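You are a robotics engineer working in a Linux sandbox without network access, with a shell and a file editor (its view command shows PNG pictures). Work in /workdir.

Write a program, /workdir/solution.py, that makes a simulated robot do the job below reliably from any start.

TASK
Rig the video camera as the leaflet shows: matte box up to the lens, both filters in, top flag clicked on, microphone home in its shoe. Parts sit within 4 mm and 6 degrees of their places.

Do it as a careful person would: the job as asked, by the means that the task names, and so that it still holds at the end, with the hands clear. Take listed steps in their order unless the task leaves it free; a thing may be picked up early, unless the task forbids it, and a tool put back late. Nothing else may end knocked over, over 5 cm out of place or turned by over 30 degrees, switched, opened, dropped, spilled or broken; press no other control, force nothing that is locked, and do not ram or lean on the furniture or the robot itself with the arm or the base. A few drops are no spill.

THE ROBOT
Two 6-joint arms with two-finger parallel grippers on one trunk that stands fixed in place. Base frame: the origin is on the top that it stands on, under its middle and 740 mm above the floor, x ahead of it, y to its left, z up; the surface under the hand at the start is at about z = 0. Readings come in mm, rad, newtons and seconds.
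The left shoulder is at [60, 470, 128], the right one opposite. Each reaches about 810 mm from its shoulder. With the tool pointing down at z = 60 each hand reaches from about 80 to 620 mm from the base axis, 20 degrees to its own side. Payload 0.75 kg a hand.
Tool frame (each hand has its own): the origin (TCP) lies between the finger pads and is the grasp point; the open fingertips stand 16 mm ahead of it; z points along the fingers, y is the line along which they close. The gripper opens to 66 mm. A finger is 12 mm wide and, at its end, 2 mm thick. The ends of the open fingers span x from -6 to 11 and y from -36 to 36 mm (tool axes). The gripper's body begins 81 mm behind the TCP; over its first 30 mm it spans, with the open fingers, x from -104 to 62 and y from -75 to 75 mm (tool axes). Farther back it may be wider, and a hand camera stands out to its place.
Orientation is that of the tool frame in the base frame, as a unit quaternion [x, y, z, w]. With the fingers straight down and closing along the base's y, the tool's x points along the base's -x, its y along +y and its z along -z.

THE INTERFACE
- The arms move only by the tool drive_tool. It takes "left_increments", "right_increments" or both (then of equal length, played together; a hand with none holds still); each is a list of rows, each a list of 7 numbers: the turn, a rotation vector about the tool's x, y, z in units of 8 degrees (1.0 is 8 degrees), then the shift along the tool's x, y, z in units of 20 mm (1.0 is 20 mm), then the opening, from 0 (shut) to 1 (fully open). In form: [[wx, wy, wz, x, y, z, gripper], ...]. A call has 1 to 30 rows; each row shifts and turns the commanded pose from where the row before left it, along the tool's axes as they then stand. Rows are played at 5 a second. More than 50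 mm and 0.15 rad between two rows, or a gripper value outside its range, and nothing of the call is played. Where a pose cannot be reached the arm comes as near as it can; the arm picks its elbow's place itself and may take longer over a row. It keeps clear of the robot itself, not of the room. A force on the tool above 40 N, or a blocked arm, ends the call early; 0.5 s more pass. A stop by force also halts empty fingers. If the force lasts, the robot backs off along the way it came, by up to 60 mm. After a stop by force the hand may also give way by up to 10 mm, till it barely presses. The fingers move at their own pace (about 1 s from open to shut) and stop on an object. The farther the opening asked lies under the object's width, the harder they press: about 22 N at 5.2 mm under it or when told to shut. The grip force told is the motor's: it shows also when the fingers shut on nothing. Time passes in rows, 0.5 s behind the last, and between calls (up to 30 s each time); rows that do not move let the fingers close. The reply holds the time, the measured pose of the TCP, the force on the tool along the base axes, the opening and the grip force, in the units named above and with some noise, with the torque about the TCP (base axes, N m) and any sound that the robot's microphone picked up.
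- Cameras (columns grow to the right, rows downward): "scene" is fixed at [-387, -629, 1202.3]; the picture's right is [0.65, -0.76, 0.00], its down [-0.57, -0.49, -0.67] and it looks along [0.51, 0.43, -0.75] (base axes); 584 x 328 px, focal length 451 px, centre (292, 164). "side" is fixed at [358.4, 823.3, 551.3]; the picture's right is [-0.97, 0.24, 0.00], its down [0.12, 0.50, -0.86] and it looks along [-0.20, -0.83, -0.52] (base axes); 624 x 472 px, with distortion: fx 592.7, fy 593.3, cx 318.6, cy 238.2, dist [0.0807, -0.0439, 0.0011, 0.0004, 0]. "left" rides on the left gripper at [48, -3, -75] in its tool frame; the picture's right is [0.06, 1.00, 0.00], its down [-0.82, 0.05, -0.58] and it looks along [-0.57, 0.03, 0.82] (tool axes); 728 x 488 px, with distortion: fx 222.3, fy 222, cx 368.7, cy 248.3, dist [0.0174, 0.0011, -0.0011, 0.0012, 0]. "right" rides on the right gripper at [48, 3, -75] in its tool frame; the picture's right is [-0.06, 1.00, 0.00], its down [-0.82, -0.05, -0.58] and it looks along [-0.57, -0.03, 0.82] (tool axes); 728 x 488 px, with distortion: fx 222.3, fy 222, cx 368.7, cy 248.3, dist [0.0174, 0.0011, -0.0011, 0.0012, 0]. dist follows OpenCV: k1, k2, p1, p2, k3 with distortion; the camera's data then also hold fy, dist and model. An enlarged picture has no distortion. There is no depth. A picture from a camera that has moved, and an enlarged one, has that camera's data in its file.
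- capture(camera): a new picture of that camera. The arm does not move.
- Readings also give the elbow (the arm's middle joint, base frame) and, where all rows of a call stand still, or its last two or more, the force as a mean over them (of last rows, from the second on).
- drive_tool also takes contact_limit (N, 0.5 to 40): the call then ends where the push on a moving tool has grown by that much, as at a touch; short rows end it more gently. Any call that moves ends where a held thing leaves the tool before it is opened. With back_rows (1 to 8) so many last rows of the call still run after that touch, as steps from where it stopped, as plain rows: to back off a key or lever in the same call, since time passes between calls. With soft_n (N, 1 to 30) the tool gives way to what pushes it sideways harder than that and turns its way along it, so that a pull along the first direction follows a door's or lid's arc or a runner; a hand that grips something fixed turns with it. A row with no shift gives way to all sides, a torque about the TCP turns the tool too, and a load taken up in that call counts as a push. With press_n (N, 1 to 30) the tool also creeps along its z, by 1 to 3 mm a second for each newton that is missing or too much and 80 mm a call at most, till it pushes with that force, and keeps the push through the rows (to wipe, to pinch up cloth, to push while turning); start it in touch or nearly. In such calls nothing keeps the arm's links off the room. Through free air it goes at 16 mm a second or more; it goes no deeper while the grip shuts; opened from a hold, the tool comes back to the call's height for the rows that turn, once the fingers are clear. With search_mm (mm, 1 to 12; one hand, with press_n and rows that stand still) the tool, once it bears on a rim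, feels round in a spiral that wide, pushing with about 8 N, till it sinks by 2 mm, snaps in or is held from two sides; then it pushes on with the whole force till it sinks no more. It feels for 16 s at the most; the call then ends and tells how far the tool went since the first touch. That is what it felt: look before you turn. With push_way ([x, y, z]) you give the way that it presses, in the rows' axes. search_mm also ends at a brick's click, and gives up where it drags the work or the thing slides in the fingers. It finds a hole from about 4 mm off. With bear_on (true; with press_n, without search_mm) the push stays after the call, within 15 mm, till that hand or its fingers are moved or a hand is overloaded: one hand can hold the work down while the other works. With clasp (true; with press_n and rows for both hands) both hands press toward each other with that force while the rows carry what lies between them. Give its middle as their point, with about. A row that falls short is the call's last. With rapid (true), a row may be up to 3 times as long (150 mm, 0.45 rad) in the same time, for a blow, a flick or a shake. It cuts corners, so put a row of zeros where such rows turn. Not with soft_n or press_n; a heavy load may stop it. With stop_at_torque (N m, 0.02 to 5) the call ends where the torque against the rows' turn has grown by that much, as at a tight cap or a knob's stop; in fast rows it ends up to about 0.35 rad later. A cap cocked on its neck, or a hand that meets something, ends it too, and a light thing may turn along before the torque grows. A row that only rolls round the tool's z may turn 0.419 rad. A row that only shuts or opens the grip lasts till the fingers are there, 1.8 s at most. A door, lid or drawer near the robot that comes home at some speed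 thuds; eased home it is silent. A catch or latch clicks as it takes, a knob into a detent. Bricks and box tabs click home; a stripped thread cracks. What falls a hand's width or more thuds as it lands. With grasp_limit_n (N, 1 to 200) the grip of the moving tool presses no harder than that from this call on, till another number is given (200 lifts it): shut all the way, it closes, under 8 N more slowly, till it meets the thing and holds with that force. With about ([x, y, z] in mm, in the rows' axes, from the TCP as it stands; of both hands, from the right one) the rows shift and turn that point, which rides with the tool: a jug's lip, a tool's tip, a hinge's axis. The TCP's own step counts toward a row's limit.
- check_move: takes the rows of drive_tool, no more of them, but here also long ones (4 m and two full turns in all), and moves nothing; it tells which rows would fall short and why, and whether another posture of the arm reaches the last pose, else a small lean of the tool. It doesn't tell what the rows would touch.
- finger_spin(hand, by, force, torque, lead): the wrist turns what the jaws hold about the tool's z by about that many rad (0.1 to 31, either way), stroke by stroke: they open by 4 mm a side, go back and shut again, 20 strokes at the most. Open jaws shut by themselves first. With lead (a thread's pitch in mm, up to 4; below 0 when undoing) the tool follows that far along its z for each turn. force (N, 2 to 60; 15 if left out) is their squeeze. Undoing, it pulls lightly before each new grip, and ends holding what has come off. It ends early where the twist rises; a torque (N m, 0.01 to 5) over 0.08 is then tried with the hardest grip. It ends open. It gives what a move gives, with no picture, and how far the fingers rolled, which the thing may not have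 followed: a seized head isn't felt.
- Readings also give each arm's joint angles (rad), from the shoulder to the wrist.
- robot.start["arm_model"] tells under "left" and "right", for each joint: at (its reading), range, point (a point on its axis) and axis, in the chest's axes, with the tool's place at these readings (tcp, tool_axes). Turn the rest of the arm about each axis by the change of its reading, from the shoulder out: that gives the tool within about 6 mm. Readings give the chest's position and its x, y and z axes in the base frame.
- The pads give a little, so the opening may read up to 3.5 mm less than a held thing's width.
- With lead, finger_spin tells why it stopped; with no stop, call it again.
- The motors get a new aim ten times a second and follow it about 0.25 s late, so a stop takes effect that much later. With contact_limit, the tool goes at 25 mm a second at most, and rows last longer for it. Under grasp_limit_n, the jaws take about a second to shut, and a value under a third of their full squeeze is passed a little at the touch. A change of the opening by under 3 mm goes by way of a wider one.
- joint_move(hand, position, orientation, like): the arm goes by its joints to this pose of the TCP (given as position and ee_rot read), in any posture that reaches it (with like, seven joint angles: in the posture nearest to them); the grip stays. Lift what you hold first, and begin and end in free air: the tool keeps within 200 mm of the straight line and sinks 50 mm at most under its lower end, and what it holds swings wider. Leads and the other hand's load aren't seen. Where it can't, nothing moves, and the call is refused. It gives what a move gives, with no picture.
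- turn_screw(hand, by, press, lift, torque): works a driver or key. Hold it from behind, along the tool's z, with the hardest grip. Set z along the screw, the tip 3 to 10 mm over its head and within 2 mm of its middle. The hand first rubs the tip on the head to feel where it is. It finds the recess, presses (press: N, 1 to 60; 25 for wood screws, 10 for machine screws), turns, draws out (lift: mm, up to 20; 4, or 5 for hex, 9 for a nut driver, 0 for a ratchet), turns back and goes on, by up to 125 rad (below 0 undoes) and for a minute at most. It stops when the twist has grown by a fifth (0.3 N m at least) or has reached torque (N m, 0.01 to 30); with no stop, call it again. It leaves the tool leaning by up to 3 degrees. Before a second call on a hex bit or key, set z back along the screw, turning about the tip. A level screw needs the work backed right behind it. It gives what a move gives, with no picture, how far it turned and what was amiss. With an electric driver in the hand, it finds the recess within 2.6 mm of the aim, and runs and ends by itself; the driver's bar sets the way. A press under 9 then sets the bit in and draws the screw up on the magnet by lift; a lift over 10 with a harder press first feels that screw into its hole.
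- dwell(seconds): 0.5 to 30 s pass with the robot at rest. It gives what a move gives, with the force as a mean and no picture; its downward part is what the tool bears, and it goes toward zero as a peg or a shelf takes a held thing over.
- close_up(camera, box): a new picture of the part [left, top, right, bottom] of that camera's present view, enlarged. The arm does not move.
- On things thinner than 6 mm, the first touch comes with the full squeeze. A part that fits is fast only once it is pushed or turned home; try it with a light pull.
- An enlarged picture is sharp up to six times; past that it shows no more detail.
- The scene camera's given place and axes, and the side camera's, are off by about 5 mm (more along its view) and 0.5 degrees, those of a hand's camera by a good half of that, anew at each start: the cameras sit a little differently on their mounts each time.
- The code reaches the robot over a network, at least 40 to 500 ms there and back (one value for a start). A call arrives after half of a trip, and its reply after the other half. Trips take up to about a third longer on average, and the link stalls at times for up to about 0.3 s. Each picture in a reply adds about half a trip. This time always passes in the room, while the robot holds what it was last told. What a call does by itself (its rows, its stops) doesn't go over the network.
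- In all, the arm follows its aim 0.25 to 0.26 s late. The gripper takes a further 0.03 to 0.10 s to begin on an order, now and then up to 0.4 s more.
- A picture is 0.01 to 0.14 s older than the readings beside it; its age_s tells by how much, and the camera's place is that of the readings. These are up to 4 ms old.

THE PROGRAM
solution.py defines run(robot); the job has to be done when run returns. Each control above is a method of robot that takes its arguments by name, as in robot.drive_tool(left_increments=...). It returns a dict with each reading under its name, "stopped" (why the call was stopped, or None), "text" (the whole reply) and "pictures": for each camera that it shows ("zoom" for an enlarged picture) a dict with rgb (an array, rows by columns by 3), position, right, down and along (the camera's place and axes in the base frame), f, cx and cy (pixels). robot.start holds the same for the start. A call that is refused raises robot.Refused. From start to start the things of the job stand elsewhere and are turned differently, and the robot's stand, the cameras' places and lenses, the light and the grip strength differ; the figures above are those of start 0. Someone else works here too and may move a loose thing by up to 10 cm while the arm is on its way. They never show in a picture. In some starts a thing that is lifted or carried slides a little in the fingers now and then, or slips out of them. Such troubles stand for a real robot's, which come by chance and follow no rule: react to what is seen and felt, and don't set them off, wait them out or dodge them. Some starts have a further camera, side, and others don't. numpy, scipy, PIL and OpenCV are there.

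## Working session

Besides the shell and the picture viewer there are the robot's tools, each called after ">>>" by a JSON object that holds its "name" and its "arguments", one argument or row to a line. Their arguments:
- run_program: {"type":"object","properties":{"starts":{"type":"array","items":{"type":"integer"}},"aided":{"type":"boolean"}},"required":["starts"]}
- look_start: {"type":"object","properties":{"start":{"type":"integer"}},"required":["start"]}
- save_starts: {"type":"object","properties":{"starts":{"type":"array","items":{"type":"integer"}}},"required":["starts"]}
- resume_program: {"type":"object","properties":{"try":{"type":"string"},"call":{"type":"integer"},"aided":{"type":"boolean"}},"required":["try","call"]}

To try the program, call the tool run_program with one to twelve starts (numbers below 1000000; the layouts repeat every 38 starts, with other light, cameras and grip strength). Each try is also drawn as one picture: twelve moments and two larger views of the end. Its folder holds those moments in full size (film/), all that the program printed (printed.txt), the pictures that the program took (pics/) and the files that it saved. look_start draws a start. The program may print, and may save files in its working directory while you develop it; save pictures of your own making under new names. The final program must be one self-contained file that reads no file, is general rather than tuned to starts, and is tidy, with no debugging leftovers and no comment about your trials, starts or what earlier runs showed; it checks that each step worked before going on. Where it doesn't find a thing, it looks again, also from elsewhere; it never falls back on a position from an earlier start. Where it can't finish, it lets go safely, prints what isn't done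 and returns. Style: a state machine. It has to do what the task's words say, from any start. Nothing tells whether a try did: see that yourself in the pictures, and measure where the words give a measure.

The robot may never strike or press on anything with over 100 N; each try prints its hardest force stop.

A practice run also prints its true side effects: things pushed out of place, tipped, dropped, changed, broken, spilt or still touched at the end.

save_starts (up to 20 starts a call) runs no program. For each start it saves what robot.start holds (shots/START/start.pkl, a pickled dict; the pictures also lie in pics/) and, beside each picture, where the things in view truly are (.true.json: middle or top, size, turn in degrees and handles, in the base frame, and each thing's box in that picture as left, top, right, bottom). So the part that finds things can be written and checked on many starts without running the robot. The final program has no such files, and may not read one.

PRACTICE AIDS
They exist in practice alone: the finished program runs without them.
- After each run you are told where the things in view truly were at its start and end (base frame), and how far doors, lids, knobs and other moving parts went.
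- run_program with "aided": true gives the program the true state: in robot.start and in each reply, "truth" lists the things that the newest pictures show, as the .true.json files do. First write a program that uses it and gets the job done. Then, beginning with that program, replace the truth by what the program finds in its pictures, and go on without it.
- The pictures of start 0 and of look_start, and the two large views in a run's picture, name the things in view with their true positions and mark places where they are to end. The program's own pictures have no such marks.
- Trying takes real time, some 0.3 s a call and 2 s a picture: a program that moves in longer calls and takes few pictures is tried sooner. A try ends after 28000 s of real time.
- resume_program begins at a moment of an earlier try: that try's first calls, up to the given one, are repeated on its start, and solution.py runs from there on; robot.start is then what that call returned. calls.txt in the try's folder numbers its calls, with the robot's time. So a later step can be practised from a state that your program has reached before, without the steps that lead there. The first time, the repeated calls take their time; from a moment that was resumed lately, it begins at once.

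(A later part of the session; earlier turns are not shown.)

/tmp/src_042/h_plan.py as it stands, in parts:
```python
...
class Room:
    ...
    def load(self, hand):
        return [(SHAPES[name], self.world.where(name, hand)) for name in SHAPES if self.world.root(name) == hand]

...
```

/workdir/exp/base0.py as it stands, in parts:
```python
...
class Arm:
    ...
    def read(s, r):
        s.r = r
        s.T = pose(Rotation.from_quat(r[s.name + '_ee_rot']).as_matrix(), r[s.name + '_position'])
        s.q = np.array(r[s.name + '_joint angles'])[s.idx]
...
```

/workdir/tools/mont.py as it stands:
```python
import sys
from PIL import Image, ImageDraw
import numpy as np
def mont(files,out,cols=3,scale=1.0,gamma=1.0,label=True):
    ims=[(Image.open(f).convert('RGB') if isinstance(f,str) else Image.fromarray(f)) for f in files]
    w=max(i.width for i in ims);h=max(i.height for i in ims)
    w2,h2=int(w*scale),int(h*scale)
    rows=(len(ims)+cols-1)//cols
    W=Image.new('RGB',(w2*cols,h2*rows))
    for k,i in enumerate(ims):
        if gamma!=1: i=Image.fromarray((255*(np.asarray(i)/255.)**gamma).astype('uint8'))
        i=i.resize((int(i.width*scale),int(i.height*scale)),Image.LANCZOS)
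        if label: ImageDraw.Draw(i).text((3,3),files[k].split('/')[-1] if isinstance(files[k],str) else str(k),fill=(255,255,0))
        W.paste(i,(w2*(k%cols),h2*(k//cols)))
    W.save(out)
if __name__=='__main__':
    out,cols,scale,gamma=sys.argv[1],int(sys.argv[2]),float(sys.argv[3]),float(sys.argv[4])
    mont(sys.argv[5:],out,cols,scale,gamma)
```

```bash
cd /workdir && cat tools/lg.sh; cat exp/devwrap.py; cat exp/job.py; cat tools/dev.py
```

```text
#!/bin/bash
# lg.sh run from to [regex]
awk -v a=$2 -v b=$3 '{n=substr($1,2)+0} /^\[/ && n>=a && n<=b' /workdir/runs/$1/log.txt | grep -v "STATE insert" | grep -E "${4:-.}" | cut -c1-${5:-170}

# ======== dev
import pickle, time
np.set_printoptions(suppress=True, precision=2, linewidth=200)
TRUE={'video camera':'rig','matte box':'box','red filter':'red','blue filter':'blue','top flag':'flag','orange microphone':'mic','filter stand':'stand','leaflet':'leaflet'}
def truepose(t): return pose(rot(Z*t['yaw']*DEG),[t['centre'][0],t['centre'][1],t['foot_top_z'][0]])
class Dev:
    calls=[];fits=[];lines=[];t=0;truth={}
def say(*a):
    Dev.lines.append(f'[{len(Dev.calls)} {Dev.t:.0f}s] '+' '.join(f'{x:.2f}' if isinstance(x,float) else str(x) for x in a))
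def six(d):
    if np.ndim(d)==2: d=offset(d)
    return '('+' '.join(f'{x:.1f}' for x in d[:3])+' | '+' '.join(f'{x/DEG:.1f}' for x in d[3:])+')'
def _strip(r):
    return {**r,'pictures':{k:{a:b for a,b in v.items() if a!='rgb'} for k,v in r['pictures'].items()}}
class Tap:
    def __init__(s,robot): s.r=robot;s.start=robot.start;s.Refused=robot.Refused;Dev.truth.update({TRUE.get(t["name"]):t for t in robot.start.get("truth") or []})
    def __getattr__(s,n):
        def f(**k):
            r=getattr(s.r,n)(**k);Dev.calls.append((n,k,_strip(r)));Dev.t=r.get('t',Dev.t)
            for t in r.get('truth') or []: Dev.truth[TRUE.get(t['name'])]=t
            extra=[l for l in r['text'].split('\n') if not l.startswith(('t:','left_','right_','chest','left joints','right joints'))]
            if n=='drive_tool' and (r['stopped'] or extra): say('REPLY',r['stopped'],extra)
            return r
        return f
def _key(w,sh):
    for k,v in {**SHAPES,'LIMB':LIMB,'PEDESTAL':PEDESTAL,'TRUNK':TRUNK,**{round(a.gap):w.shape(h) for h,a in w.arms.items()}}.items():
        if v is sh: return k
_trim=Hands.trim
def _trim2(self,hand,goal,frame,tol):
    a=six(inv(goal@frame)@self.world.where(hand)@frame);n=len(Dev.calls);_trim(self,hand,goal,frame,tol)
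    say(' trim',a,len(Dev.calls)-n,six(inv(goal@frame)@self.world.where(hand)@frame))
Hands.trim=_trim2
_fit=World.fit
def _fit2(self,picture,eye,name,*a,**k):
    f=_fit(self,picture,eye,name,*a,**k)
    if f.count>=12 and 'within' not in k:
        s=Sight(picture,f.shape,f.T,f.blockers)
        Dev.fits.append(dict(call=getattr(picture,'call',len(Dev.calls)),eye=eye,name=name,T=f.T,guess=f.guess,q=f.quality,n=f.count,uv=np.float16(s.uv),gaps={h:a.gap for h,a in self.arms.items()},blockers=[(_key(self,b[0]),b[1],b[2]) for b in f.blockers]))
        m=shift(*f.shape.middle)
        say('  fit',eye[:-4],name,f'q{f.quality:.2f} n{f.count} s{f.surprise:.0f}',six(inv(f.guess@m)@f.T@m),'WIDE' if a or k else '')
    return f
World.fit=_fit2
_pinit=Picture.__init__
def _pinit2(self,data): _pinit(self,data);self.call=len(Dev.calls)
Picture.__init__=_pinit2
_winit=World.__init__
def _winit2(self,arms): _winit(self,arms);Dev.world=self
World.__init__=_winit2
Dev.snaps={}
def snap():
    w=Dev.world;Dev.snaps[len(Dev.calls)]=pickle.dumps(({k:v for k,v in w.__dict__.items() if k!='arms'},{h:{k:v for k,v in a.__dict__.items() if k!='robot'} for h,a in w.arms.items()}))
def wrap(main):
    def run(robot):
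        import traceback
        t=time.process_time()
        try: main(Tap(robot))
        except Exception: say(traceback.format_exc());print(traceback.format_exc()[-600:])
        snap();pickle.dump(Dev.snaps,open('snaps.pkl','wb'))
        say('cpu',time.process_time()-t)
        open('log.txt','w').write('\n'.join(Dev.lines)+'\n');pickle.dump((_strip(robot.start),Dev.calls,Dev.fits),open('log.pkl','wb'))
    return run
def judge(name,T):
    if name not in Dev.truth: return '?'
    t=Dev.truth[name];m=SHAPES[name].middle
    return '%.0f/%.0f/%.0f'%(norm(t['centre']-apply(T,m)),np.arccos(np.clip(T[2,2],-1,1))/DEG-t.get('tilt',0),(np.arctan2(T[1,0],T[0,0])/DEG-t['yaw']+180)%360-180)
def desc(name,T):
    u=T[2,:3];k=abs(u).argmax();m=apply(T,SHAPES[name].middle)
    return '%s%s%.0f(%.0f,%.0f,%.0f)'%('+-'[int(u[k]<0)],'XYZ'[k],np.arccos(min(abs(u[k]),1))/DEG,*m)
def err(F):
    n=shift(*F.part.lead);return 'd%.1f '%F.depth()+six(inv(F.hands.home(F.name)@n)@F.world.where(F.name)@n)+(' box '+six(F.hands.miss('box')) if F.host=='box' else '')
_ins=Fitting.inspect
def _ins2(F):
    _ins(F);say(' err',err(F),'grip',six(inv(F.grip.pose)@F.world.where(F.hand,F.name)) if F.world.parent[F.name]==F.hand else '','b%d lag%.1f'%(F.balks,norm(F.lag*Arm.LEVER)))
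Fitting.inspect=_ins2
def _state(n):
    f=getattr(Job,n)
    def g(s):
        if n!='insert': snap()
        say('STATE',n,s.name,*((s.work.hand,'gap',s.work.arm.gap,six(inv(s.work.grip.pose)@s.world.where(s.work.hand,s.work.name))) if s.holding() and n!='insert' else ()))
        try: r=f(s)
        except (Setback,s.robot.Refused) as e: say('SETBACK',e);raise
        if n=='release': Dev.out.append('%s b%d %.1f'%(s.name,s.work.balks,s.hands.miss('box')[0]))
        if n=='check_box': Dev.out[-1]+='>%.1f'%s.hands.miss('box')[0];say(' box',six(s.hands.miss('box')))
        if n=='relocate': Dev.out.append('RELOC')
        if n=='plan':
            T=s.world.where(s.name);t='[%d] %s %s %s%.0f lean%.0f >%s'%(len(Dev.calls),desc(s.name,T),judge(s.name,T),s.work.hand[0],s.work.grip.width,np.arccos(min(1,-(T@s.work.grip.pose)[2,2]))/DEG,'fit' if s.errand==s.carry else s.errand.__name__+desc(s.name,s.target));say('PLAN',t)
            if s.name in s.finder.fallen or s.errand!=s.carry: print(' ',t)
        if n=='report': print(*Dev.out,sep='; ')
        return r
    g.__name__=n;setattr(Job,n,g)
Dev.out=[]
_names=list(Job.__dict__)
for _n in _names[_names.index('survey'):]:
    if not _n.startswith('_'): _state(_n)
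run=wrap(run)
import os
os.environ['OMP_NUM_THREADS']='1';os.environ['OPENBLAS_NUM_THREADS']='1'
import glob,json,pickle,time,sys
for _f in sorted(glob.glob('/workdir/src/*.py')): exec(compile(open(_f).read(),_f,'exec'))
sys.path.insert(0,'/workdir/tools')
from mont import mont
np.set_printoptions(suppress=True,precision=2,linewidth=200)
TRUE={'video camera':'rig','matte box':'box','red filter':'red','blue filter':'blue','top flag':'flag','orange microphone':'mic','filter stand':'stand','leaflet':'leaflet'}
def truepose(t): return pose(rot(Z*t['yaw']*DEG),[t['centre'][0],t['centre'][1],t['foot_top_z'][0]])
def truth(s):
    th={}
    for f in glob.glob(f'/workdir/shots/{s%38}/pics/*.true.json'):
        for t in json.load(open(f))['things']: th[TRUE[t['name']]]=truepose(t)
    return th
def start(s): return pickle.load(open(f'/workdir/shots/{s}/start.pkl','rb'))
def campose(p):
    R=np.c_[p['right'],p['down'],p['along']];u,_,v=np.linalg.svd(R);return pose(u@v,p['position'])
def overlay(pic,shape,T,blockers=(),im=None,col=(0,255,0),gamma=.6,k=1):
    if im is None:
        im=np.uint8(255*(pic.rgb/255)**gamma)
        if k!=1: im=cv2.resize(im,None,fx=k,fy=k,interpolation=cv2.INTER_CUBIC)
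    s=Sight(pic,shape,T,blockers,spacing=4/k)
    for u,v in (s.uv+.5)*k-.5:
        im[int(round(v)),int(round(u))]=col
    return im

Arm.allows=lambda s,*q: True
def load_world(d,call=None):
    S=pickle.load(open(glob.glob('/workdir/runs/'+d)[0]+'/snaps.pkl','rb'));W,A=pickle.loads(S[max(k for k in S if call is None or k<=call)])
    w=World.__new__(World);w.__dict__=W;w.arms={}
    for h in A: w.arms[h]=Arm.__new__(Arm);w.arms[h].__dict__=A[h]
    return w
def true_world(s):
    from types import SimpleNamespace as NS
    r=NS(start=start(s));w=World({h:Arm(r,h) for h in OTHER});v=Vision(r,w)
    for n,T in truth(s).items():
        if n in IN_STAND: w.put(n,IN_STAND[n],spread6(1,1),'stand')
        else: w.put(n,T,spread6(1,1));w.lost.discard(n)
    w.bench=w.where("rig")[:2,3]+BENCH
    return w,v
```

```bash
cd /workdir && tools/lg.sh 044_start209 339 560 "err|trim|REPLY|SETBACK|STATE" 150 | head -90
```

```text
[339 628s] STATE observe mic left gap 21.70 (2.7 -0.3 -0.2 | 0.4 0.3 1.0)
[342 635s]  err d-16.4 (-46.4 -0.8 19.0 | 0.8 -0.3 -0.5) grip (2.7 -0.3 -0.4 | 0.6 0.5 0.9) b0 lag0.0
[345 641s]  err d-4.9 (-34.9 -1.5 3.4 | 0.3 0.2 -0.5) grip (2.7 -0.3 -0.4 | 0.6 0.5 0.9) b0 lag0.0
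[350 651s]  trim (-1.4 -1.5 3.4 | 0.3 0.2 -0.5) 5 (-0.3 -1.4 0.2 | -0.1 0.5 0.0)
[354 660s]  err d2.1 (-27.9 0.3 0.6 | 0.3 -0.3 -0.0) grip (2.8 -0.3 -0.5 | 0.6 0.4 0.7) b0 lag1.7
[358 669s]  err d3.9 (-26.1 0.7 0.4 | -0.1 -0.4 -0.0) grip (2.8 -0.4 -0.5 | 0.5 0.4 0.6) b0 lag2.0
[362 678s]  err d2.3 (-27.7 1.0 1.3 | 0.1 0.5 0.2) grip (2.8 -0.4 -0.6 | 0.5 0.4 0.6) b0 lag2.0
[365 682s]  err d-2.0 (-32.0 -0.4 0.2 | 0.1 0.4 0.1) grip (2.7 -0.2 -0.3 | 0.6 0.1 0.6) b1 lag2.0
[370 693s]  err d1.4 (-28.6 -1.4 0.5 | 0.1 -0.1 -0.0) grip (2.6 -0.2 -0.3 | 0.4 0.2 0.5) b1 lag1.4
[374 704s]  err d1.4 (-28.6 -1.4 1.2 | 0.0 0.2 -0.1) grip (2.7 -0.3 -0.3 | 0.4 0.2 0.5) b1 lag1.2
[377 707s]  err d-3.6 (-33.6 0.3 0.2 | -0.1 -0.0 0.2) grip (2.7 -0.3 -0.5 | 0.3 0.3 0.5) b2 lag0.0
[377 707s]  trim (-0.1 0.3 0.2 | -0.1 -0.0 0.2) 0 (-0.1 0.3 0.2 | -0.1 -0.0 0.2)
[382 718s]  err d1.9 (-28.1 -0.7 2.9 | 0.1 -0.2 -0.2) grip (2.7 -0.3 -0.5 | 0.3 0.2 0.5) b2 lag1.0
[387 730s]  err d3.9 (-26.1 -0.6 0.5 | -0.0 -0.1 -0.2) grip (2.8 -0.4 -0.5 | 0.3 0.1 0.4) b2 lag1.9
[391 740s]  err d3.5 (-26.5 -0.7 0.6 | -0.0 0.4 -0.3) grip (2.9 -0.4 -0.6 | 0.3 -0.1 0.4) b2 lag1.9
[394 743s]  err d-1.3 (-31.3 -1.7 0.3 | -0.2 0.6 -0.1) grip (2.7 -0.2 -0.3 | 0.2 -0.3 0.5) b3 lag1.9
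[399 755s]  err d-0.1 (-30.1 -2.0 0.7 | -0.1 -0.1 -0.2) grip (2.7 -0.3 -0.4 | 0.2 -0.3 0.5) b3 lag2.2
[402 759s]  err d-4.1 (-34.1 -1.6 0.2 | 0.1 -0.3 0.3) grip (2.7 -0.3 -0.5 | 0.2 -0.1 0.5) b4 lag0.0
[404 763s]  trim (-0.6 -0.6 0.4 | 0.1 -0.3 0.3) 2 (-0.3 -0.1 0.2 | 0.2 -0.2 0.3)
[409 775s]  err d-0.0 (-30.0 -3.3 1.4 | -0.2 0.2 -0.2) grip (2.8 -0.3 -0.5 | 0.1 -0.2 0.4) b4 lag1.8
[412 778s]  err d-5.7 (-35.7 0.1 0.3 | 0.2 0.2 0.2) grip (2.7 -0.3 -0.4 | 0.1 -0.4 0.5) b5 lag0.0
[417 788s]  trim (-2.2 -0.7 0.8 | 0.2 0.2 0.2) 5 (0.6 0.2 0.9 | 0.3 -0.1 0.4)
[422 800s]  err d2.0 (-28.0 -1.2 1.0 | -0.2 -0.4 -0.4) grip (2.7 -0.3 -0.4 | -0.1 -0.4 0.4) b5 lag2.4
[427 812s]  err d4.0 (-26.0 -0.8 0.8 | -0.5 -0.4 -0.1) grip (2.8 -0.4 -0.4 | -0.3 -0.5 0.3) b5 lag3.0
[432 825s]  err d4.8 (-25.2 -0.7 0.3 | 0.2 0.0 -0.0) grip (2.8 -0.3 -0.5 | -0.1 -0.4 0.3) b5 lag3.0
[435 828s]  err d-0.4 (-30.4 -1.5 0.1 | -0.1 0.3 0.3) grip (2.7 -0.4 -0.5 | -0.1 -0.3 0.4) b6 lag3.0
[440 840s]  err d-0.3 (-30.3 -3.5 3.0 | 0.1 0.1 -0.3) grip (2.8 -0.4 -0.6 | -0.1 -0.3 0.4) b6 lag3.0
[443 844s]  err d-7.9 (-37.9 -2.9 0.4 | 0.0 0.1 0.1) grip (2.7 -0.3 -0.4 | -0.2 -0.4 0.4) b7 lag0.0
[448 854s]  trim (-4.4 -2.5 1.3 | 0.0 0.1 0.1) 5 (-0.2 -0.5 1.3 | 0.1 -0.4 0.2)
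[453 866s]  err d-0.4 (-30.4 -2.6 0.5 | -0.5 0.1 -0.3) grip (2.7 -0.3 -0.4 | -0.4 -0.5 0.4) b7 lag2.4
[456 869s]  err d-6.9 (-36.9 0.9 0.2 | 0.2 0.1 0.0) grip (2.8 -0.4 -0.6 | -0.4 -0.4 0.4) b8 lag0.0
[461 878s]  trim (-3.4 -0.0 -0.2 | 0.2 0.1 0.0) 5 (-0.6 0.4 -0.2 | 0.4 -0.5 0.0)
[466 890s]  err d1.4 (-28.6 -1.5 1.9 | 0.0 -0.3 -0.4) grip (2.8 -0.4 -0.6 | -0.5 -0.4 0.3) b8 lag2.4
[471 903s]  err d2.0 (-28.0 -1.2 2.7 | 0.2 -0.3 -0.3) grip (2.8 -0.5 -0.6 | -0.5 -0.4 0.3) b8 lag3.0
[474 906s]  err d-2.2 (-32.2 -2.7 0.6 | -2.8 0.2 -0.1) grip (6.4 -0.9 -2.9 | -3.5 -0.5 0.8) b9 lag3.0
[479 920s]  err d1.2 (-28.8 -4.8 4.4 | -0.3 -0.8 -0.6) grip (6.3 -0.9 -2.9 | -3.6 -0.3 0.8) b9 lag3.0
[484 932s]  err d-0.1 (-30.1 -2.6 0.3 | -0.1 -0.1 -0.3) grip (6.4 -0.9 -2.9 | -3.5 -0.3 0.7) b9 lag3.0
[487 935s]  err d-9.9 (-39.9 -1.2 0.2 | 0.3 0.1 -0.3) grip (6.4 -0.9 -3.0 | -3.5 -0.2 0.8) b10 lag0.0
[492 946s]  trim (-6.4 -1.6 1.1 | 0.3 0.1 -0.3) 5 (-0.4 1.0 1.5 | 0.6 -1.1 -0.0)
[497 958s]  err d0.1 (-29.9 -3.4 0.1 | 0.0 -0.2 -0.7) grip (6.4 -0.9 -3.0 | -3.4 -0.2 0.7) b10 lag2.4
[500 962s]  err d-11.4 (-41.4 -2.0 1.7 | 0.0 0.4 -0.0) grip (6.4 -0.9 -2.9 | -3.5 -0.3 0.8) b11 lag0.0
[505 972s]  trim (-7.9 -2.3 0.7 | 0.0 0.4 -0.0) 5 (-3.8 -1.3 -0.7 | 0.0 -0.2 -0.0)
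[510 985s]  err d-0.1 (-30.1 -3.7 1.7 | 0.1 -0.2 -0.8) grip (6.4 -0.9 -2.9 | -3.6 -0.3 0.8) b11 lag2.4
[513 988s]  err d-7.2 (-37.2 -1.8 0.1 | 0.4 -0.3 0.1) grip (6.4 -0.9 -3.0 | -3.4 -0.2 0.7) b12 lag0.0
[518 999s]  trim (-3.7 -0.9 0.6 | 0.4 -0.3 0.1) 5 (-3.3 -1.9 1.1 | 0.4 -0.7 -0.3)
[523 1012s]  err d-1.0 (-31.0 -4.8 0.8 | 0.1 -0.3 -0.8) grip (6.4 -0.9 -3.1 | -3.3 -0.1 0.7) b12 lag2.4
[526 1015s]  err d-4.8 (-34.8 -4.0 0.2 | -0.4 -0.1 -0.7) grip (6.4 -0.8 -2.9 | -3.5 -0.2 0.7) b13 lag0.0
[531 1025s]  trim (-1.3 -5.0 0.4 | -0.4 -0.1 -0.7) 5 (-2.4 -2.2 0.6 | 0.2 -0.9 -0.1)
[536 1038s]  err d-0.8 (-30.8 -4.7 1.0 | -0.2 -0.5 -0.8) grip (6.3 -0.9 -2.9 | -3.5 -0.1 0.8) b13 lag2.4
[539 1042s]  err d-6.7 (-36.7 -3.2 0.1 | 0.1 -0.1 -0.5) grip (6.4 -0.9 -3.0 | -3.4 0.1 0.7) b14 lag0.0
[544 1053s]  trim (-3.2 -2.6 -0.7 | 0.1 -0.1 -0.5) 5 (-4.4 -3.6 -0.9 | 0.1 -0.4 -0.1)
[549 1066s]  err d-2.6 (-32.6 -6.7 0.2 | -0.2 -0.2 -0.7) grip (6.3 -0.9 -3.0 | -3.2 0.2 0.7) b14 lag2.4
[552 1070s]  err d-5.7 (-35.7 -5.8 0.2 | -0.3 -0.2 -0.4) grip (6.3 -0.8 -2.8 | -3.4 0.2 0.7) b15 lag0.0
[557 1081s]  trim (-2.2 -5.7 1.2 | -0.3 -0.2 -0.4) 5 (-3.3 -2.8 1.8 | 0.2 -1.1 -0.1)
[557 1081s] SETBACK the microphone does not go in
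[557 1081s] STATE recover mic left gap 21.50 (6.3 -0.8 -2.8 | -3.4 0.2 0.7)
[558 1081s] STATE lift mic left gap 21.50 (6.3 -0.9 -2.9 | -3.4 0.3 0.8)
[560 1087s] STATE carry mic left gap 21.50 (6.3 -0.9 -3.0 | -3.4 0.3 0.8)
```

```bash
cd /workdir && cat > /tmp/d209.py <<'EOF'
exec(open('tools/dev.py').read())
S=pickle.load(open('runs/044_start209/snaps.pkl','rb'))
for k in sorted(S):
    if k>300:
        W,A=pickle.loads(S[k]);a=A['left']
        print(k,a['aim_known'],(a['learnt']*1e3).T.round(1).tolist(),(a['aim']-a['reading'])[:3,3].round(1))
EOF
python3 /tmp/d209.py | head -40
```

```text
303 True [[1.0, 2.7, -3.0, 0.2, 1.2, -3.0], [0.2, 2.3, -1.0, 0.3, -0.4, -1.0]] [ 1.3 -1.3 13.3]
307 True [[1.0, 2.7, -3.0, 0.2, 1.2, -3.0], [0.2, 2.3, -1.0, 0.3, -0.4, -1.0]] [-1.9  2.6  2.8]
321 True [[1.0, 2.7, -3.0, 0.2, 1.2, -3.0], [0.2, 2.3, -1.0, 0.3, -0.4, -1.0]] [ 0.9 -0.5  5.3]
328 True [[0.4, 0.7, -1.1, -0.9, 0.3, -3.3], [0.4, 1.2, -0.3, 0.8, -0.1, -1.1]] [ 0.9 -2.9  2.2]
330 True [[0.4, 0.7, -1.1, -0.9, 0.3, -3.3], [0.4, 1.2, -0.3, 0.8, -0.1, -1.1]] [ 1.  -6.7  2.1]
332 True [[0.4, 0.7, -1.1, -0.9, 0.3, -3.3], [0.4, 1.2, -0.3, 0.8, -0.1, -1.1]] [ 1.3 -5.3  2.3]
339 True [[0.4, 0.7, -1.1, -0.9, 0.3, -3.3], [0.4, 1.2, -0.3, 0.8, -0.1, -1.1]] [ 0.7 -4.   8. ]
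557 True [[-1.4, 8.0, -8.0, 3.0, 8.0, -8.0], [3.3, 4.0, 4.0, 3.0, 4.0, 4.0]] [ 2.6 -4.8  9.9]
558 True [[-1.4, 8.0, -8.0, 3.0, 8.0, -8.0], [3.3, 4.0, 4.0, 3.0, 4.0, 4.0]] [ 3.4 -7.2  9.9]
560 True [[-1.4, 8.0, -8.0, 3.0, 8.0, -8.0], [3.3, 4.0, 4.0, 3.0, 4.0, 4.0]] [ 1.5 -6.8 14.9]
571 True [[-1.4, 8.0, -8.0, 3.0, 8.0, -8.0], [3.3, 4.0, 4.0, 3.0, 4.0, 4.0]] [  2.7 -11.2  12.6]
771 False [[-6.9, 8.0, -8.0, 1.4, 8.0, -8.0], [3.8, 4.0, 4.0, 3.4, 4.0, 4.0]] [-2.9 -1.3 12.9]
772 False [[-6.9, 8.0, -8.0, 1.4, 8.0, -8.0], [3.8, 4.0, 4.0, 3.4, 4.0, 4.0]] [-2.2 -3.6 12.6]
780 False [[-6.9, 8.0, -8.0, 1.4, 8.0, -8.0], [3.8, 4.0, 4.0, 3.4, 4.0, 4.0]] [  4.8  -5.1 -17. ]
781 False [[-6.9, 8.0, -8.0, 1.4, 8.0, -8.0], [3.8, 4.0, 4.0, 3.4, 4.0, 4.0]] [  4.7  -5.1 -17. ]
789 False [[-6.9, 8.0, -8.0, 1.4, 8.0, -8.0], [3.8, 4.0, 4.0, 3.4, 4.0, 4.0]] [  2.8  -4.4 -10.9]
790 False [[-6.9, 8.0, -8.0, 1.4, 8.0, -8.0], [3.8, 4.0, 4.0, 3.4, 4.0, 4.0]] [  2.8  -4.4 -10.9]
791 False [[-6.9, 8.0, -8.0, 1.4, 8.0, -8.0], [3.8, 4.0, 4.0, 3.4, 4.0, 4.0]] [  2.8  -4.4 -10.9]
792 False [[-6.9, 8.0, -8.0, 1.4, 8.0, -8.0], [3.8, 4.0, 4.0, 3.4, 4.0, 4.0]] [-3.2 -1.1 13.6]
793 False [[-6.9, 8.0, -8.0, 1.4, 8.0, -8.0], [3.8, 4.0, 4.0, 3.4, 4.0, 4.0]] [-2.8 -3.7 13. ]
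794 False [[-6.9, 8.0, -8.0, 1.4, 8.0, -8.0], [3.8, 4.0, 4.0, 3.4, 4.0, 4.0]] [-3.2 -1.1 13.6]
795 False [[-6.9, 8.0, -8.0, 1.4, 8.0, -8.0], [3.8, 4.0, 4.0, 3.4, 4.0, 4.0]] [-2.8 -3.6 13. ]
796 False [[-6.9, 8.0, -8.0, 1.4, 8.0, -8.0], [3.8, 4.0, 4.0, 3.4, 4.0, 4.0]] [-3.2 -1.1 13.6]
797 False [[-6.9, 8.0, -8.0, 1.4, 8.0, -8.0], [3.8, 4.0, 4.0, 3.4, 4.0, 4.0]] [-2.8 -3.6 13.1]
798 False [[-6.9, 8.0, -8.0, 1.4, 8.0, -8.0], [3.8, 4.0, 4.0, 3.4, 4.0, 4.0]] [-3.2 -1.1 13.6]
799 False [[-6.9, 8.0, -8.0, 1.4, 8.0, -8.0], [3.8, 4.0, 4.0, 3.4, 4.0, 4.0]] [-2.9 -3.7 13.1]
800 False [[-6.9, 8.0, -8.0, 1.4, 8.0, -8.0], [3.8, 4.0, 4.0, 3.4, 4.0, 4.0]] [-3.2 -1.1 13.6]
801 False [[-6.9, 8.0, -8.0, 1.4, 8.0, -8.0], [3.8, 4.0, 4.0, 3.4, 4.0, 4.0]] [-2.9 -3.7 13.1]
802 False [[-6.9, 8.0, -8.0, 1.4, 8.0, -8.0], [3.8, 4.0, 4.0, 3.4, 4.0, 4.0]] [-3.2 -1.1 13.6]
803 False [[-6.9, 8.0, -8.0, 1.4, 8.0, -8.0], [3.8, 4.0, 4.0, 3.4, 4.0, 4.0]] [-2.9 -3.7 13.1]
804 False [[-6.9, 8.0, -8.0, 1.4, 8.0, -8.0], [3.8, 4.0, 4.0, 3.4, 4.0, 4.0]] [-3.2 -1.1 13.6]
805 False [[-6.9, 8.0, -8.0, 1.4, 8.0, -8.0], [3.8, 4.0, 4.0, 3.4, 4.0, 4.0]] [-2.9 -3.7 13.1]
806 False [[-6.9, 8.0, -8.0, 1.4, 8.0, -8.0], [3.8, 4.0, 4.0, 3.4, 4.0, 4.0]] [-3.2 -1.1 13.6]
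807 False [[-6.9, 8.0, -8.0, 1.4, 8.0, -8.0], [3.8, 4.0, 4.0, 3.4, 4.0, 4.0]] [-2.9 -3.6 13.1]
808 False [[-6.9, 8.0, -8.0, 1.4, 8.0, -8.0], [3.8, 4.0, 4.0, 3.4, 4.0, 4.0]] [-3.2 -1.1 13.6]
809 False [[-6.9, 8.0, -8.0, 1.4, 8.0, -8.0], [3.8, 4.0, 4.0, 3.4, 4.0, 4.0]] [-2.9 -3.6 13.1]
810 False [[-6.9, 8.0, -8.0, 1.4, 8.0, -8.0], [3.8, 4.0, 4.0, 3.4, 4.0, 4.0]] [-3.2 -1.1 13.6]
811 False [[-6.9, 8.0, -8.0, 1.4, 8.0, -8.0], [3.8, 4.0, 4.0, 3.4, 4.0, 4.0]] [-2.6 -3.7 13. ]
812 False [[-6.9, 8.0, -8.0, 1.4, 8.0, -8.0], [3.8, 4.0, 4.0, 3.4, 4.0, 4.0]] [-3.2 -1.1 13.6]
813 False [[-6.9, 8.0, -8.0, 1.4, 8.0, -8.0], [3.8, 4.0, 4.0, 3.4, 4.0, 4.0]] [-2.6 -3.7 12.9]
```

```bash
cd /workdir && cat src/c_models.py; cat src/h_plan.py
```

```text
# ------------------------------------------------------------------ models
# Each thing's x points the way the lens does, and its origin lies under its middle.

def rig_shape():
    s = Shape()
    s.block((-125.1, 79.7), (-55, 55), (2, 13), 'steel', 1.4, 0.6)
    s.block((-100, -20.3), (-44.7, 44.7), (13, 55.3), 'black', 1.5)
    s.block((-85, -36), (-28, 28), (55.3, 79.5), 'steel', 1.2, 0.3)
    s.block((-110.35, -10.35), (-40, 40), (79.5, 167.9), 'grey', 4.9)
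    s.turned((0, 0, 122.55), X, [(-10.35, 29.4), (57.8, 29.4), (59.05, 27.85)], 'black')
    for x in (21.5, 24.3):
        s.ring((x, 0, 122.55), X, 29.4, np.pi / 2, weight=2, owner=len(s.planes) - 1)
    s.ring((59.05, 0, 122.55), X, 23.05)
    s.ring((-25.1, -40, 146.7), -Y, 7.2)
    s.outline([(-102.5, -40, 113), (-42.3, -40, 113), (-42.3, -40, 155.6), (-102.5, -40, 155.6)], -Y)
    for side in (-1, 1):
        s.turned((0, 30.1 * side, 37.2), X, [(-20.3, 7.5), (122.85, 7.5), (125, 6)], 'steel')
        s.block((-77.4, -47.4), (10.6 * side, 13.45 * side), (167.9, 171.9), 'steel', 0.4)
        s.block((-75.4, -47.4), (7 * side, 13.45 * side), (171.9, 175), 'steel', 0.4)
    s.block((-47.4, -43.4), (-13.45, 13.45), (167.9, 175), 'steel', 0.4)
    return s.done()


def box_shape():
    s = Shape()
    wide, slot, floor, top = 46, 37.9, 59.85, 141.85
    s.block((-27.95, 11.9), (-wide, wide), (0, 31.85), 'black')
    s.block((-25.9, -0.15), (-15.8, 15.8), (31.85, 54.9), 'black', 1.3)
    for side in (-1, 1):
        s.ring((-27.95, 30.1 * side, 15.85), -X, 7.9, weight=2)
        s.ring((11.9, 30.1 * side, 15.85), X, 7.9, weight=2)
        s.block((-28, 1.6), (slot * side, wide * side), (floor, top), 'black', 0.65)
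        s.block((1.6, 28), (43.05 * side, wide * side), (57.9, 137), 'black', 0.65)
        s.block((-15.3, -11.1), (30.2 * side, slot * side), (floor, top), 'black', 0.65, 0.5)
        s.turned((17, 12 * side, 0), Z, [(top, 2.95), (148.85, 2.95), (150, 1.8)], 'steel')
        s.line((1.6, wide * side, floor), (1.6, wide * side, top), side * Y)
        s.line((-28, slot * side, floor), (-28, slot * side, top), -X)
    s.line((1.6, -wide, top), (1.6, wide, top), Z, weight=2)
    for xs in ((-28, -24.1), (-2.45, 1.6)):
        s.block(xs, (-slot, slot), (125.85, top), 'black', 0.65)
        s.block(xs, (-slot, slot), (floor, 75.9), 'black', 0.65)
        for side in (-1, 1):
            s.block(xs, (25 * side, slot * side), (75.9, 125.85), 'black', 0.65)
    s.block((-28, 1.6), (-wide, wide), (54.9, floor), 'black', 0.65)
    s.block((1.6, 28), (-wide, wide), (54.9, 57.9), 'black', 0.65)
    s.block((1.6, 28), (-wide, wide), (137, top), 'black', 0.65)
    return s.done()


def filter_shape(colour, side):
    s = Shape()
    s.block((-4, 4), (-37, 37), (0, 12), colour, 1.15)
    s.block((-4, 4), (-37, 37), (67.9, 81.9), colour, 1.15)
    s.block((-4, 4), (-37, -28), (12, 67.9), colour, 1.15)
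    s.block((-4, 4), (28, 37), (12, 67.9), colour, 1.15)
    s.block((-1, 1), (-28, 28), (12, 67.9), 'glass')
    s.block((-4, 4), (8 * side, 34.05 * side), (81.9, 106), colour, 2.1)
    return s.done()


def stand_shape():
    s = Shape()
    s.block((-55, 55), (-52, 52), (0, 29.9), 'wood')
    for x in (-24, 24):
        s.outline([(x - 5, -38.1, 29.9), (x + 5, -38.1, 29.9), (x + 5, 38.1, 29.9), (x - 5, 38.1, 29.9)], Z)
    return s.done()


def flag_shape():
    s = Shape()
    s.block((-35.5, -17.5), (-21, 21), (0, 15.9), 'grey')
    half = [(-17.5, 46.05), (28.7, 55.05), (32.3, 54.45), (34.9, 52.15), (35.8, 49.05)]
    s.plate([(x, -y) for x, y in half] + half[::-1], (0, 1.8), 'black')
    for y, (z, out) in itertools.product((-12.1, 12.1), ((0, -Z), (15.9, Z))):
        s.outline([(-30, y - 3.47, z), (-23, y - 3.47, z), (-23, y + 3.47, z), (-30, y + 3.47, z)], out, 2)
    return s.done()


def mic_shape():
    s = Shape()
    s.block((-6.1, 17.9), (-10, 10), (0, 3.4), 'black', 0.4)
    s.block((-2.1, 13.85), (-5.95, 5.95), (3.4, 22), 'black', 0.6)
    s.turned((0, 0, 30), X, [(-39.35, 10.25), (-38.25, 11.5), (0.85, 11.5)], 'black')
    s.turned((0, 0, 30), X, [(0.85, 11.9), (3.9, 14), (34.85, 14), (41, 11)], 'orange')
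    return s.done()


def leaflet_shape():
    s = Shape()
    face = np.array([(-210, -96, 1), (210, -96, 1), (210, 53, 265), (-210, 53, 265)])
    out = unit(np.cross(face[1] - face[0], face[2] - face[1]))
    s.hull([*face, *(face - 3 * out)], 'paper')
    s.hull([(x, y, z) for x in (-200, 200) for y, z in ((-90, 0), (96, 0), (20, 195))], 'paper')
    s.outline(face, out, 2)
    return s.done()


@functools.lru_cache(None)
def hand_shape(gap, padding=0):
    """The gripper in its tool frame, with its body padded; its edges are those that its own camera sees."""
    s = Shape()
    tip = [(-1.35, 0, 15), (8.25, 0, 15), (-1.35, 2.5, 15), (8.25, 2.5, 15)]
    knuckle = [(-22.7, 5.8, -45), (20.7, 5.8, -45), (-22.7, 27.5, -45), (20.7, 27.5, -45)]
    for side in (-1, 1):
        def placed(points):
            return (np.array(points) + [0, gap / 2, 0]) * [1, side, 1]
        s.hull(placed(tip + knuckle))
        s.hull(placed([*knuckle, *corners((-26, 26), (6, 40), (-42, -84))]))
        for a, b in (((-1.35, 0, 15), (-22.7, 5.8, -45)), ((8.25, 0, 14.9), (-1.35, 0, 15)),
                     ((8.25, 2.55, 14.9), (15.5, 17.1, -20)), ((4.1, 2.6, -12), (7.85, 4.35, -30))):
            s.line(*placed([a, b]), unit([1, -0.5 * side, -1]), weight=2)
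    for spans in (((-30, 25), (-75, 75), (-118, -84)), ((-38, 30), (-38, 38), (-225, -118)),
                  ((-114, -38), (-26, 26), (-165, -98)), ((25, 66), (-16, 16), (-105, -86))):
        s.hull(corners(*np.add(spans, (-padding, padding))))
    return s.done()


def post_shape(*lengths):
    """Round bars, each given by its ends and its radius."""
    s = Shape()
    for a, b, radius in lengths:
        along = np.subtract(b, a)
        s.turned(a, unit(along), [(0, radius), (norm(along), radius)], 'black', 0)
    return s.done()


SHAPES = {'rig': rig_shape(), 'box': box_shape(), 'stand': stand_shape(), 'flag': flag_shape(), 'mic': mic_shape(),
          'red': filter_shape('red', -1), 'blue': filter_shape('blue', 1), 'leaflet': leaflet_shape()}
LIMB = post_shape((-35 * Z, 335 * Z, 48))
PEDESTAL = post_shape((-128 * Z, -115 * Z, 110), (-115 * Z, -45 * Z, 70), (-45 * Z, 20 * Z, 50))
TRUNK = post_shape((0 * Z, 60 * Z, 48), (60 * Z, 105 * Z, 38), ((-14, 0, 100), (-168, 0, 564), 22),
                   ((-168, 0, 564), (-168, 0, 720), 22), ((-130, -50, 665), (-130, 50, 665), 35))

# Where each part belongs: on what, and where in the frame of that.
PLACES = {'box': ('rig', shift(87.05, 0, 21.35)),
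          'red': ('box', shift(-19.65, 0, 60.85)),
          'blue': ('box', shift(-6.8, 0, 60.85)),
          'flag': ('box', shift(43.5, 0, 141.85)),
          'mic': ('rig', shift(-65.3, 0, 168.1))}
# The table's near right and far left corners, from the rig in its middle; walls meet at the far one.
BENCH = np.array([(-370, -590), (390, 590)])
LENS_FRONT = (59.05, 0, 135)
IN_STAND = {'red': shift(24, 0, 8), 'blue': shift(-24, 0, 8)}
TITLES = {'rig': 'video camera', 'box': 'matte box', 'red': 'red filter', 'blue': 'blue filter', 'flag': 'top flag',
          'mic': 'microphone', 'stand': 'filter stand', 'leaflet': 'leaflet'}


# ---------------------------------------------------------------- planning

def separation(a, A, b, B, enough):
    """About how far apart two placed shapes are, if it is less than `enough`."""
    T = inv(B) @ A
    if (-b.depth(apply(T, [a.middle]))[0] - a.reach > enough
            or -a.depth(apply(inv(T), [b.middle]))[0] - b.reach > enough):
        return enough
    return min(enough, -b.depth(apply(T, a.skin)).max(), -a.depth(apply(inv(T), b.skin)).max())


class Room:
    """The space that one arm can move in: with what it carries, or empty and opened to a given gap."""

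    AMPLE = 28.0

    def __init__(self, world, hand, gap=None, padding=0, alone=False, reserved=()):
        self.world, self.hand, self.arm = world, hand, world.arms[hand]
        self.carried = [(hand_shape(round(gap or self.arm.gap), padding), np.eye(4))] + ([] if gap else self.load(hand))
        self.fixed = [(TRUNK, np.eye(4), 12.0)]
        self.fixed += [(SHAPES[name], world.where(name), 8.0 if name == 'leaflet' else 0.0) for name in world.things()
                       if world.root(name) not in world.arms]
        other = OTHER[hand]
        for q in [] if alone else [world.arms[other].q, *reserved]:
            T = world.hand_frames(other, q)[0]
            self.fixed += [(shape, B, 15.0) for shape, B in world.limbs(other, q) + [(world.shape(other), T)]]
            self.fixed += [(shape, T @ B, 0.0) for shape, B in self.load(other)]

    def load(self, hand):
        return [(SHAPES[name], self.world.where(name, hand)) for name in SHAPES if self.world.root(name) == hand]

    def clearance(self, q):
        """How far the arm and what it carries stay from everything else in that posture."""
        T = self.world.hand_frames(self.hand, q)[0]
        pedestal, upper, fore = self.world.limbs(self.hand, q)
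        carried = [(shape, T @ B) for shape, B in self.carried]
        least = self.AMPLE
        for shape, A in carried:
            P = apply(A, shape.points)
            least = min(least, P[:, 2].min(), (self.world.bench[1] - P[:, :2]).min())
            for own in (pedestal, upper):
                least = separation(shape, A, *own, least + 6) - 6
        for shape, A in carried + [upper, fore]:
            for other, B, margin in self.fixed:
                least = separation(shape, A, other, B, least + margin) - margin
        return least

    def raised(self, q, up, back):
        """The posture with the wrist higher and drawn in, and the tool as it was if the wrist allows."""
        T, _, points = self.arm.frames(q)
        wrist = points[3] - self.arm.shoulder
        out = norm(wrist[:2])
        moved = np.r_[wrist[:2] * max(out - back, min(out, 230)) / out, min(wrist[2] + up, 470)]
        moved[:2] *= min(1, np.sqrt(580 ** 2 - moved[2] ** 2) / norm(moved[:2]))
        return np.clip(self.arm.inverse(shift(*(moved - wrist)) @ T), self.arm.low, self.arm.high)

    def route(self, goal, thorough=True):
        """Stations of a free way from where the arm is to the goal, or None."""
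        a = self.arm.q
        nodes = np.array([a, goal] + [self.raised(a + s * (goal - a), up, back)
                                      for s in (0, 0.5, 1) for up in (40, 110, 220) for back in (0, 110, 300)])
        stations = self.link(nodes, self.AMPLE - 3)
        if stations is None and thorough:
            more = np.repeat(nodes[:2], 20, 0) + np.random.default_rng(0).normal(0, 0.25, (40, 6))
            more = [q for q in np.clip(more, self.arm.low, self.arm.high) if self.clearance(q) > 14]
            stations = self.link(np.array([*nodes, *more]), 12)
        return stations

    def link(self, nodes, berth):
        """The shortest way from the first node to the second, by any of the others, that keeps that berth."""
        ends = np.array([self.clearance(q) for q in nodes[:2]])

        def free(i, j):
            for q in self.arm.between(nodes[i], nodes[j], 22, 0.15):
                needed = (ends - 3 + 0.1 * norm((q - nodes[:2]) * Arm.LEVER)).min()
                if self.clearance(q) < min(needed, berth):
                    return False
            return True

        cost, checked = cdist(nodes * Arm.LEVER, nodes * Arm.LEVER) + 60, set()
        for _ in range(4 * len(nodes)):
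            before = dijkstra(cost, indices=1, return_predecessors=True)[1]
            path = [0]
            while before[path[-1]] >= 0:
                path.append(before[path[-1]])
            if len(path) == 1:
                break
            for leg in zip(path, path[1:]):
                if leg not in checked and not free(*leg):
                    cost[leg] = cost[leg[::-1]] = 0
                    break
                checked.add(leg)
            else:
                return nodes[path[1:]]
        return None

    def viewpoints(self, spot, distances):
        """Postures in which the hand's camera has the spot in its free view, each with the camera's pose."""
        mount = self.world.where(eye_of(self.hand), self.hand)
        for distance, height, bearing, dip in corners(distances, (15, 30, 50, 75), range(0, 360, 15), (3, 20, 52)):
            R = rot(bearing * DEG * Z) @ rot((90 + height + dip) * DEG * Y)
            ray = rot(bearing * DEG * Z) @ rot(height * DEG * Y) @ X
            T = pose(R, spot - distance * ray - R @ mount[:3, 3])
            q = self.world.joints_for(self.hand, T)
            if self.arm.leeway(q) > 0.03 and abs(q[3]) < 2:
                yield q, T @ mount
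```

```bash
cd /workdir && cat > /tmp/dl.py <<'EOF'
exec(open('tools/dev.py').read())
import re
for d in sorted(glob.glob('runs/04[0-4]_*')):
    try: L=open(d+'/log.txt').read().split('\n')
    except: continue
    S=pickle.load(open(d+'/snaps.pkl','rb'))
    ob=[l for l in L if 'STATE observe mic' in l];se=[l for l in L if 'STATE seat mic' in l]
    if not ob or not se: continue
    a,b=int(ob[0][1:].split()[0]),int(se[0][1:].split()[0]);h=ob[0].split()[5]
    A0=pickle.loads(S[a])[1][h]['learnt']*1e3;A1=pickle.loads(S[b])[1][h]['learnt']*1e3
    errs=[l for l in L if ' err ' in l and a<=int(l[1:].split()[0])<=b]
    print(d[5:],h,errs[-1].split()[-2],'d',(A1-A0)[:,0].round(0),(A1-A0)[:,1].round(0),' '.join(l.split()[3][1:] for l in errs)[:110])
EOF
python3 /tmp/dl.py
```

```text
040_start164 left b0 d [ 0. -1.  3. -0. -2.  0.] [0. 0. 1. 0. 1. 0.] -11.9 -1.5 5.7 13.7 30.8
040_start165 left b3 d [ 0. -0.  3. -0. -1.  0.] [0. 1. 1. 0. 0. 0.] -15.7 -2.3 -0.0 -1.3 0.0 -2.2 -0.1 -2.9 7.3 20.6 30.0
040_start166 left b0 d [ 0.  0. -0.  0.  0.  0.] [ 0. -0. -0.  0.  0.  0.] -13.5 -1.8 4.5 8.8 23.2 29.5
040_start167 left b0 d [-0.  1. -0.  0.  0.  1.] [-0. -1. -0.  0.  0.  0.] -15.4 -0.3 3.4 6.3 16.3 29.7
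040_start168 left b8 d [-3. -0.  6.  2. -1.  1.] [ 2.  1.  1. -0.  0.  2.] -16.6 -3.6 0.9 -5.9 1.3 3.2 2.4 -1.4 1.6 3.1 4.6 4.8 1.1 1.7 -2.1 -0.1 -4.0 1.8 3.0 4.1 4.1 -0.5 -0.0 -4.9 -0.
040_start169 left b5 d [ 0.  5. -6.  0.  2.  0.] [ 0.  2.  2. -0.  1.  0.] -17.7 -6.1 1.3 2.4 2.9 1.2 2.8 3.0 -0.9 1.2 2.0 -4.1 0.2 -8.0 1.7 4.1 4.4 3.6 5.0 10.5 22.5 29.4
040_start170 left b0 d [-2.  0.  0. -1. -2.  0.] [1. 0. 0. 0. 1. 0.] -13.2 -3.2 5.2 15.2 30.3
040_start171 left b2 d [-0.  2.  2.  1.  0.  6.] [ 0.  0.  1. -0. -0.  2.] -15.7 -4.6 0.1 -4.4 2.2 -4.2 2.2 4.6 6.5 17.6 29.5
040_start172 left b0 d [-0. -2.  1.  0.  0.  0.] [0. 1. 0. 0. 0. 0.] -14.6 -2.2 4.1 9.3 24.2 29.9
040_start173 left b0 d [-0.  1. -1.  0. -1.  0.] [0. 0. 0. 0. 0. 0.] -16.3 -4.1 3.4 8.5 22.2 30.2
040_start174 left b0 d [-1. -1.  0.  0.  1.  4.] [ 0. -0.  0.  0.  1.  1.] -13.9 -3.4 6.2 19.7 30.3
040_start175 left b4 d [ 1. -3.  3.  0. -1. -2.] [ 1.  1.  1. -0. -0.  1.] -15.8 -4.0 0.5 -0.7 0.5 -1.0 0.5 -2.9 0.4 -1.9 3.2 7.8 20.0 30.4
042_start176 left b4 d [ 1. -5.  0.  2.  0. -1.] [ 0.  1.  0.  1. -1.  1.] -11.0 -0.6 2.2 -1.9 2.2 -0.8 2.2 -2.1 2.2 -2.9 3.6 8.8 24.1 30.5
042_start177 left b0 d [ 0. -1.  0. -1. -1.  0.] [ 0. -0.  0.  0. -0.  0.] -13.2 -1.9 2.1 5.7 18.1 30.0
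042_start178 left b0 d [-2.  1. -1. -2.  3.  0.] [1. 0. 1. 1. 2. 0.] -17.1 -7.6 2.6 4.4 6.4 13.8 29.6
042_start179 left b0 d [ 0. -0.  1.  1.  0.  0.] [ 0. -0. -1.  0.  0.  0.] -17.5 -4.9 2.4 6.1 13.9 30.2
042_start180 left b0 d [ 1. -1. -1. -1. -2.  4.] [ 0. -0. -1.  1.  1.  1.] -15.5 -1.6 3.3 7.5 19.4 30.4
042_start181 left b0 d [ 0. -1.  3. -0. -4.  2.] [-0. -0.  2.  0.  1. -1.] -14.9 -4.1 3.1 5.6 13.7 28.8
042_start182 left b0 d [-1. -0.  0.  0. -0.  0.] [ 0. -0.  0. -0. -0.  0.] -15.1 -4.9 4.2 7.8 20.8 29.9
042_start183 left b0 d [ 0. -2.  2. -1. -2.  0.] [0. 1. 1. 1. 1. 0.] -17.0 -4.6 1.7 3.3 4.8 6.8 15.2 29.4
042_start184 left b0 d [-0.  1.  1. -2.  0.  0.] [-0.  0.  0.  1. -0.  0.] -13.9 -0.9 4.2 9.2 22.9 30.3
042_start185 left b0 d [-1.  0.  2. -2. -3.  0.] [0. 0. 1. 1. 1. 0.] -16.0 -4.8 2.6 7.0 17.7 29.3
042_start187 left b0 d [ 2. -0.  0.  0. -2.  4.] [ 1. -0.  0.  0.  1.  1.] -14.5 -0.9 6.0 19.5 30.5
042_start189 left b0 d [-1.  0. -0. -1. -0.  0.] [-1.  0. -0.  0.  0.  0.] -14.5 -3.4 6.1 17.3 30.4
043_start190 left b0 d [2. 0. 0. 0. 0. 0.] [1. 0. 0. 0. 0. 0.] -12.9 -2.7 4.2 9.0 23.1 30.1
043_start191 left b0 d [-0. -0.  0. -1.  0.  0.] [ 0. -0.  0. -0.  0.  0.] -14.5 -3.6 3.7 7.7 18.0 29.9
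043_start192 left b1 d [ 1. -0.  0.  1.  1.  0.] [1. 0. 0. 0. 1. 0.] -15.6 -4.1 0.5 -2.3 2.0 5.8 13.4 28.9
043_start193 left b1 d [ 2.  0. -1.  2.  1. -0.] [ 1. -1. -0.  1.  1.  0.] -14.7 -2.9 0.4 -1.2 3.8 6.4 18.8 29.1
043_start194 left b0 d [-0.  0.  0.  0.  2.  0.] [0. 0. 0. 0. 1. 0.] -16.9 -4.6 2.4 4.8 8.0 18.5 29.3
043_start195 left b1 d [-3. -1.  2.  0.  0. -1.] [ 1. -0.  0.  0.  0.  0.] -14.6 -5.0 0.7 -4.4 1.3 3.5 5.9 15.8 30.1
043_start196 left b0 d [ 2.  0.  0.  1.  0. -0.] [1. 0. 0. 0. 0. 0.] -14.5 -2.7 2.1 4.8 8.0 18.5 29.7
043_start197 left b0 d [-0.  3. -2.  0.  0.  1.] [0. 1. 1. 0. 0. 0.] -16.2 -4.9 3.6 6.3 16.2 29.6
043_start198 left b0 d [ 2.  4. -3.  0.  0.  4.] [1. 1. 2. 0. 0. 1.] -15.8 -3.9 5.7 14.4 29.2
043_start199 left b0 d [ 0.  0.  0.  1.  3. -1.] [-0.  0.  0. -1.  2.  0.] -17.2 -6.0 2.9 4.8 7.2 14.4 29.7
043_start200 left b0 d [-1. -0.  0. -2.  0.  2.] [ 0. -0.  0.  1.  0.  0.] -15.8 -2.8 3.6 7.1 17.8 30.2
043_start201 left b0 d [0. 0. 0. 0. 0. 0.] [0. 0. 0. 0. 0. 0.] -14.0 -3.8 2.9 5.6 14.1 28.9
044_start195 left b0 d [-0.  0.  0. -2. -1. -0.] [ 0.  0.  0.  1.  0. -0.] -14.5 -4.8 2.2 7.1 17.3 29.4
044_start202 left b0 d [ 0.  0. -2.  0.  0.  0.] [-0.  0. -1.  0.  0.  0.] -16.4 -2.7 3.9 8.2 20.7 30.4
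044_start203 left b0 d [ 0.  4. -5. -0.  0.  0.] [0. 1. 2. 0. 0. 0.] -15.4 -3.3 4.8 9.3 21.8 30.0
044_start204 left b0 d [ 0.  0. -0. -1.  0.  0.] [0. 0. 0. 0. 0. 0.] -17.9 -7.6 2.5 3.8 5.3 11.6 27.3
044_start205 left b0 d [0. 0. 0. 2. 0. 0.] [0. 0. 0. 1. 0. 0.] -16.6 -3.5 3.0 5.2 14.3 29.6
044_start206 left b1 d [ 2.  1.  0. -0. -1.  0.] [1. 0. 0. 0. 0. 0.] -16.6 -3.6 -0.1 -3.8 2.5 4.9 8.3 20.6 30.0
044_start207 left b0 d [ 2.  0.  0.  0. -1. -0.] [ 1.  0.  0.  0. -1. -0.] -15.8 -2.3 1.4 3.2 5.0 12.5 28.4
044_start208 left b0 d [ 0.  1.  0.  1. -1.  0.] [ 0.  0.  0. -0.  0.  0.] -15.8 -4.4 3.9 8.7 20.7 30.5
044_start210 left b0 d [ 1.  1. -1.  0.  0.  0.] [-0.  0.  0.  0.  0.  0.] -14.8 -4.9 2.8 5.0 12.6 28.3
044_start211 left b0 d [ 1.  1.  0.  0. -1.  0.] [0. 0. 0. 0. 0. 0.] -13.8 -2.1 3.8 7.6 21.0 30.3
044_start212 left b0 d [-0. -0.  1.  0.  0.  0.] [0. 0. 0. 0. 0. 0.] -14.7 -1.6 6.0 16.0 30.4
```

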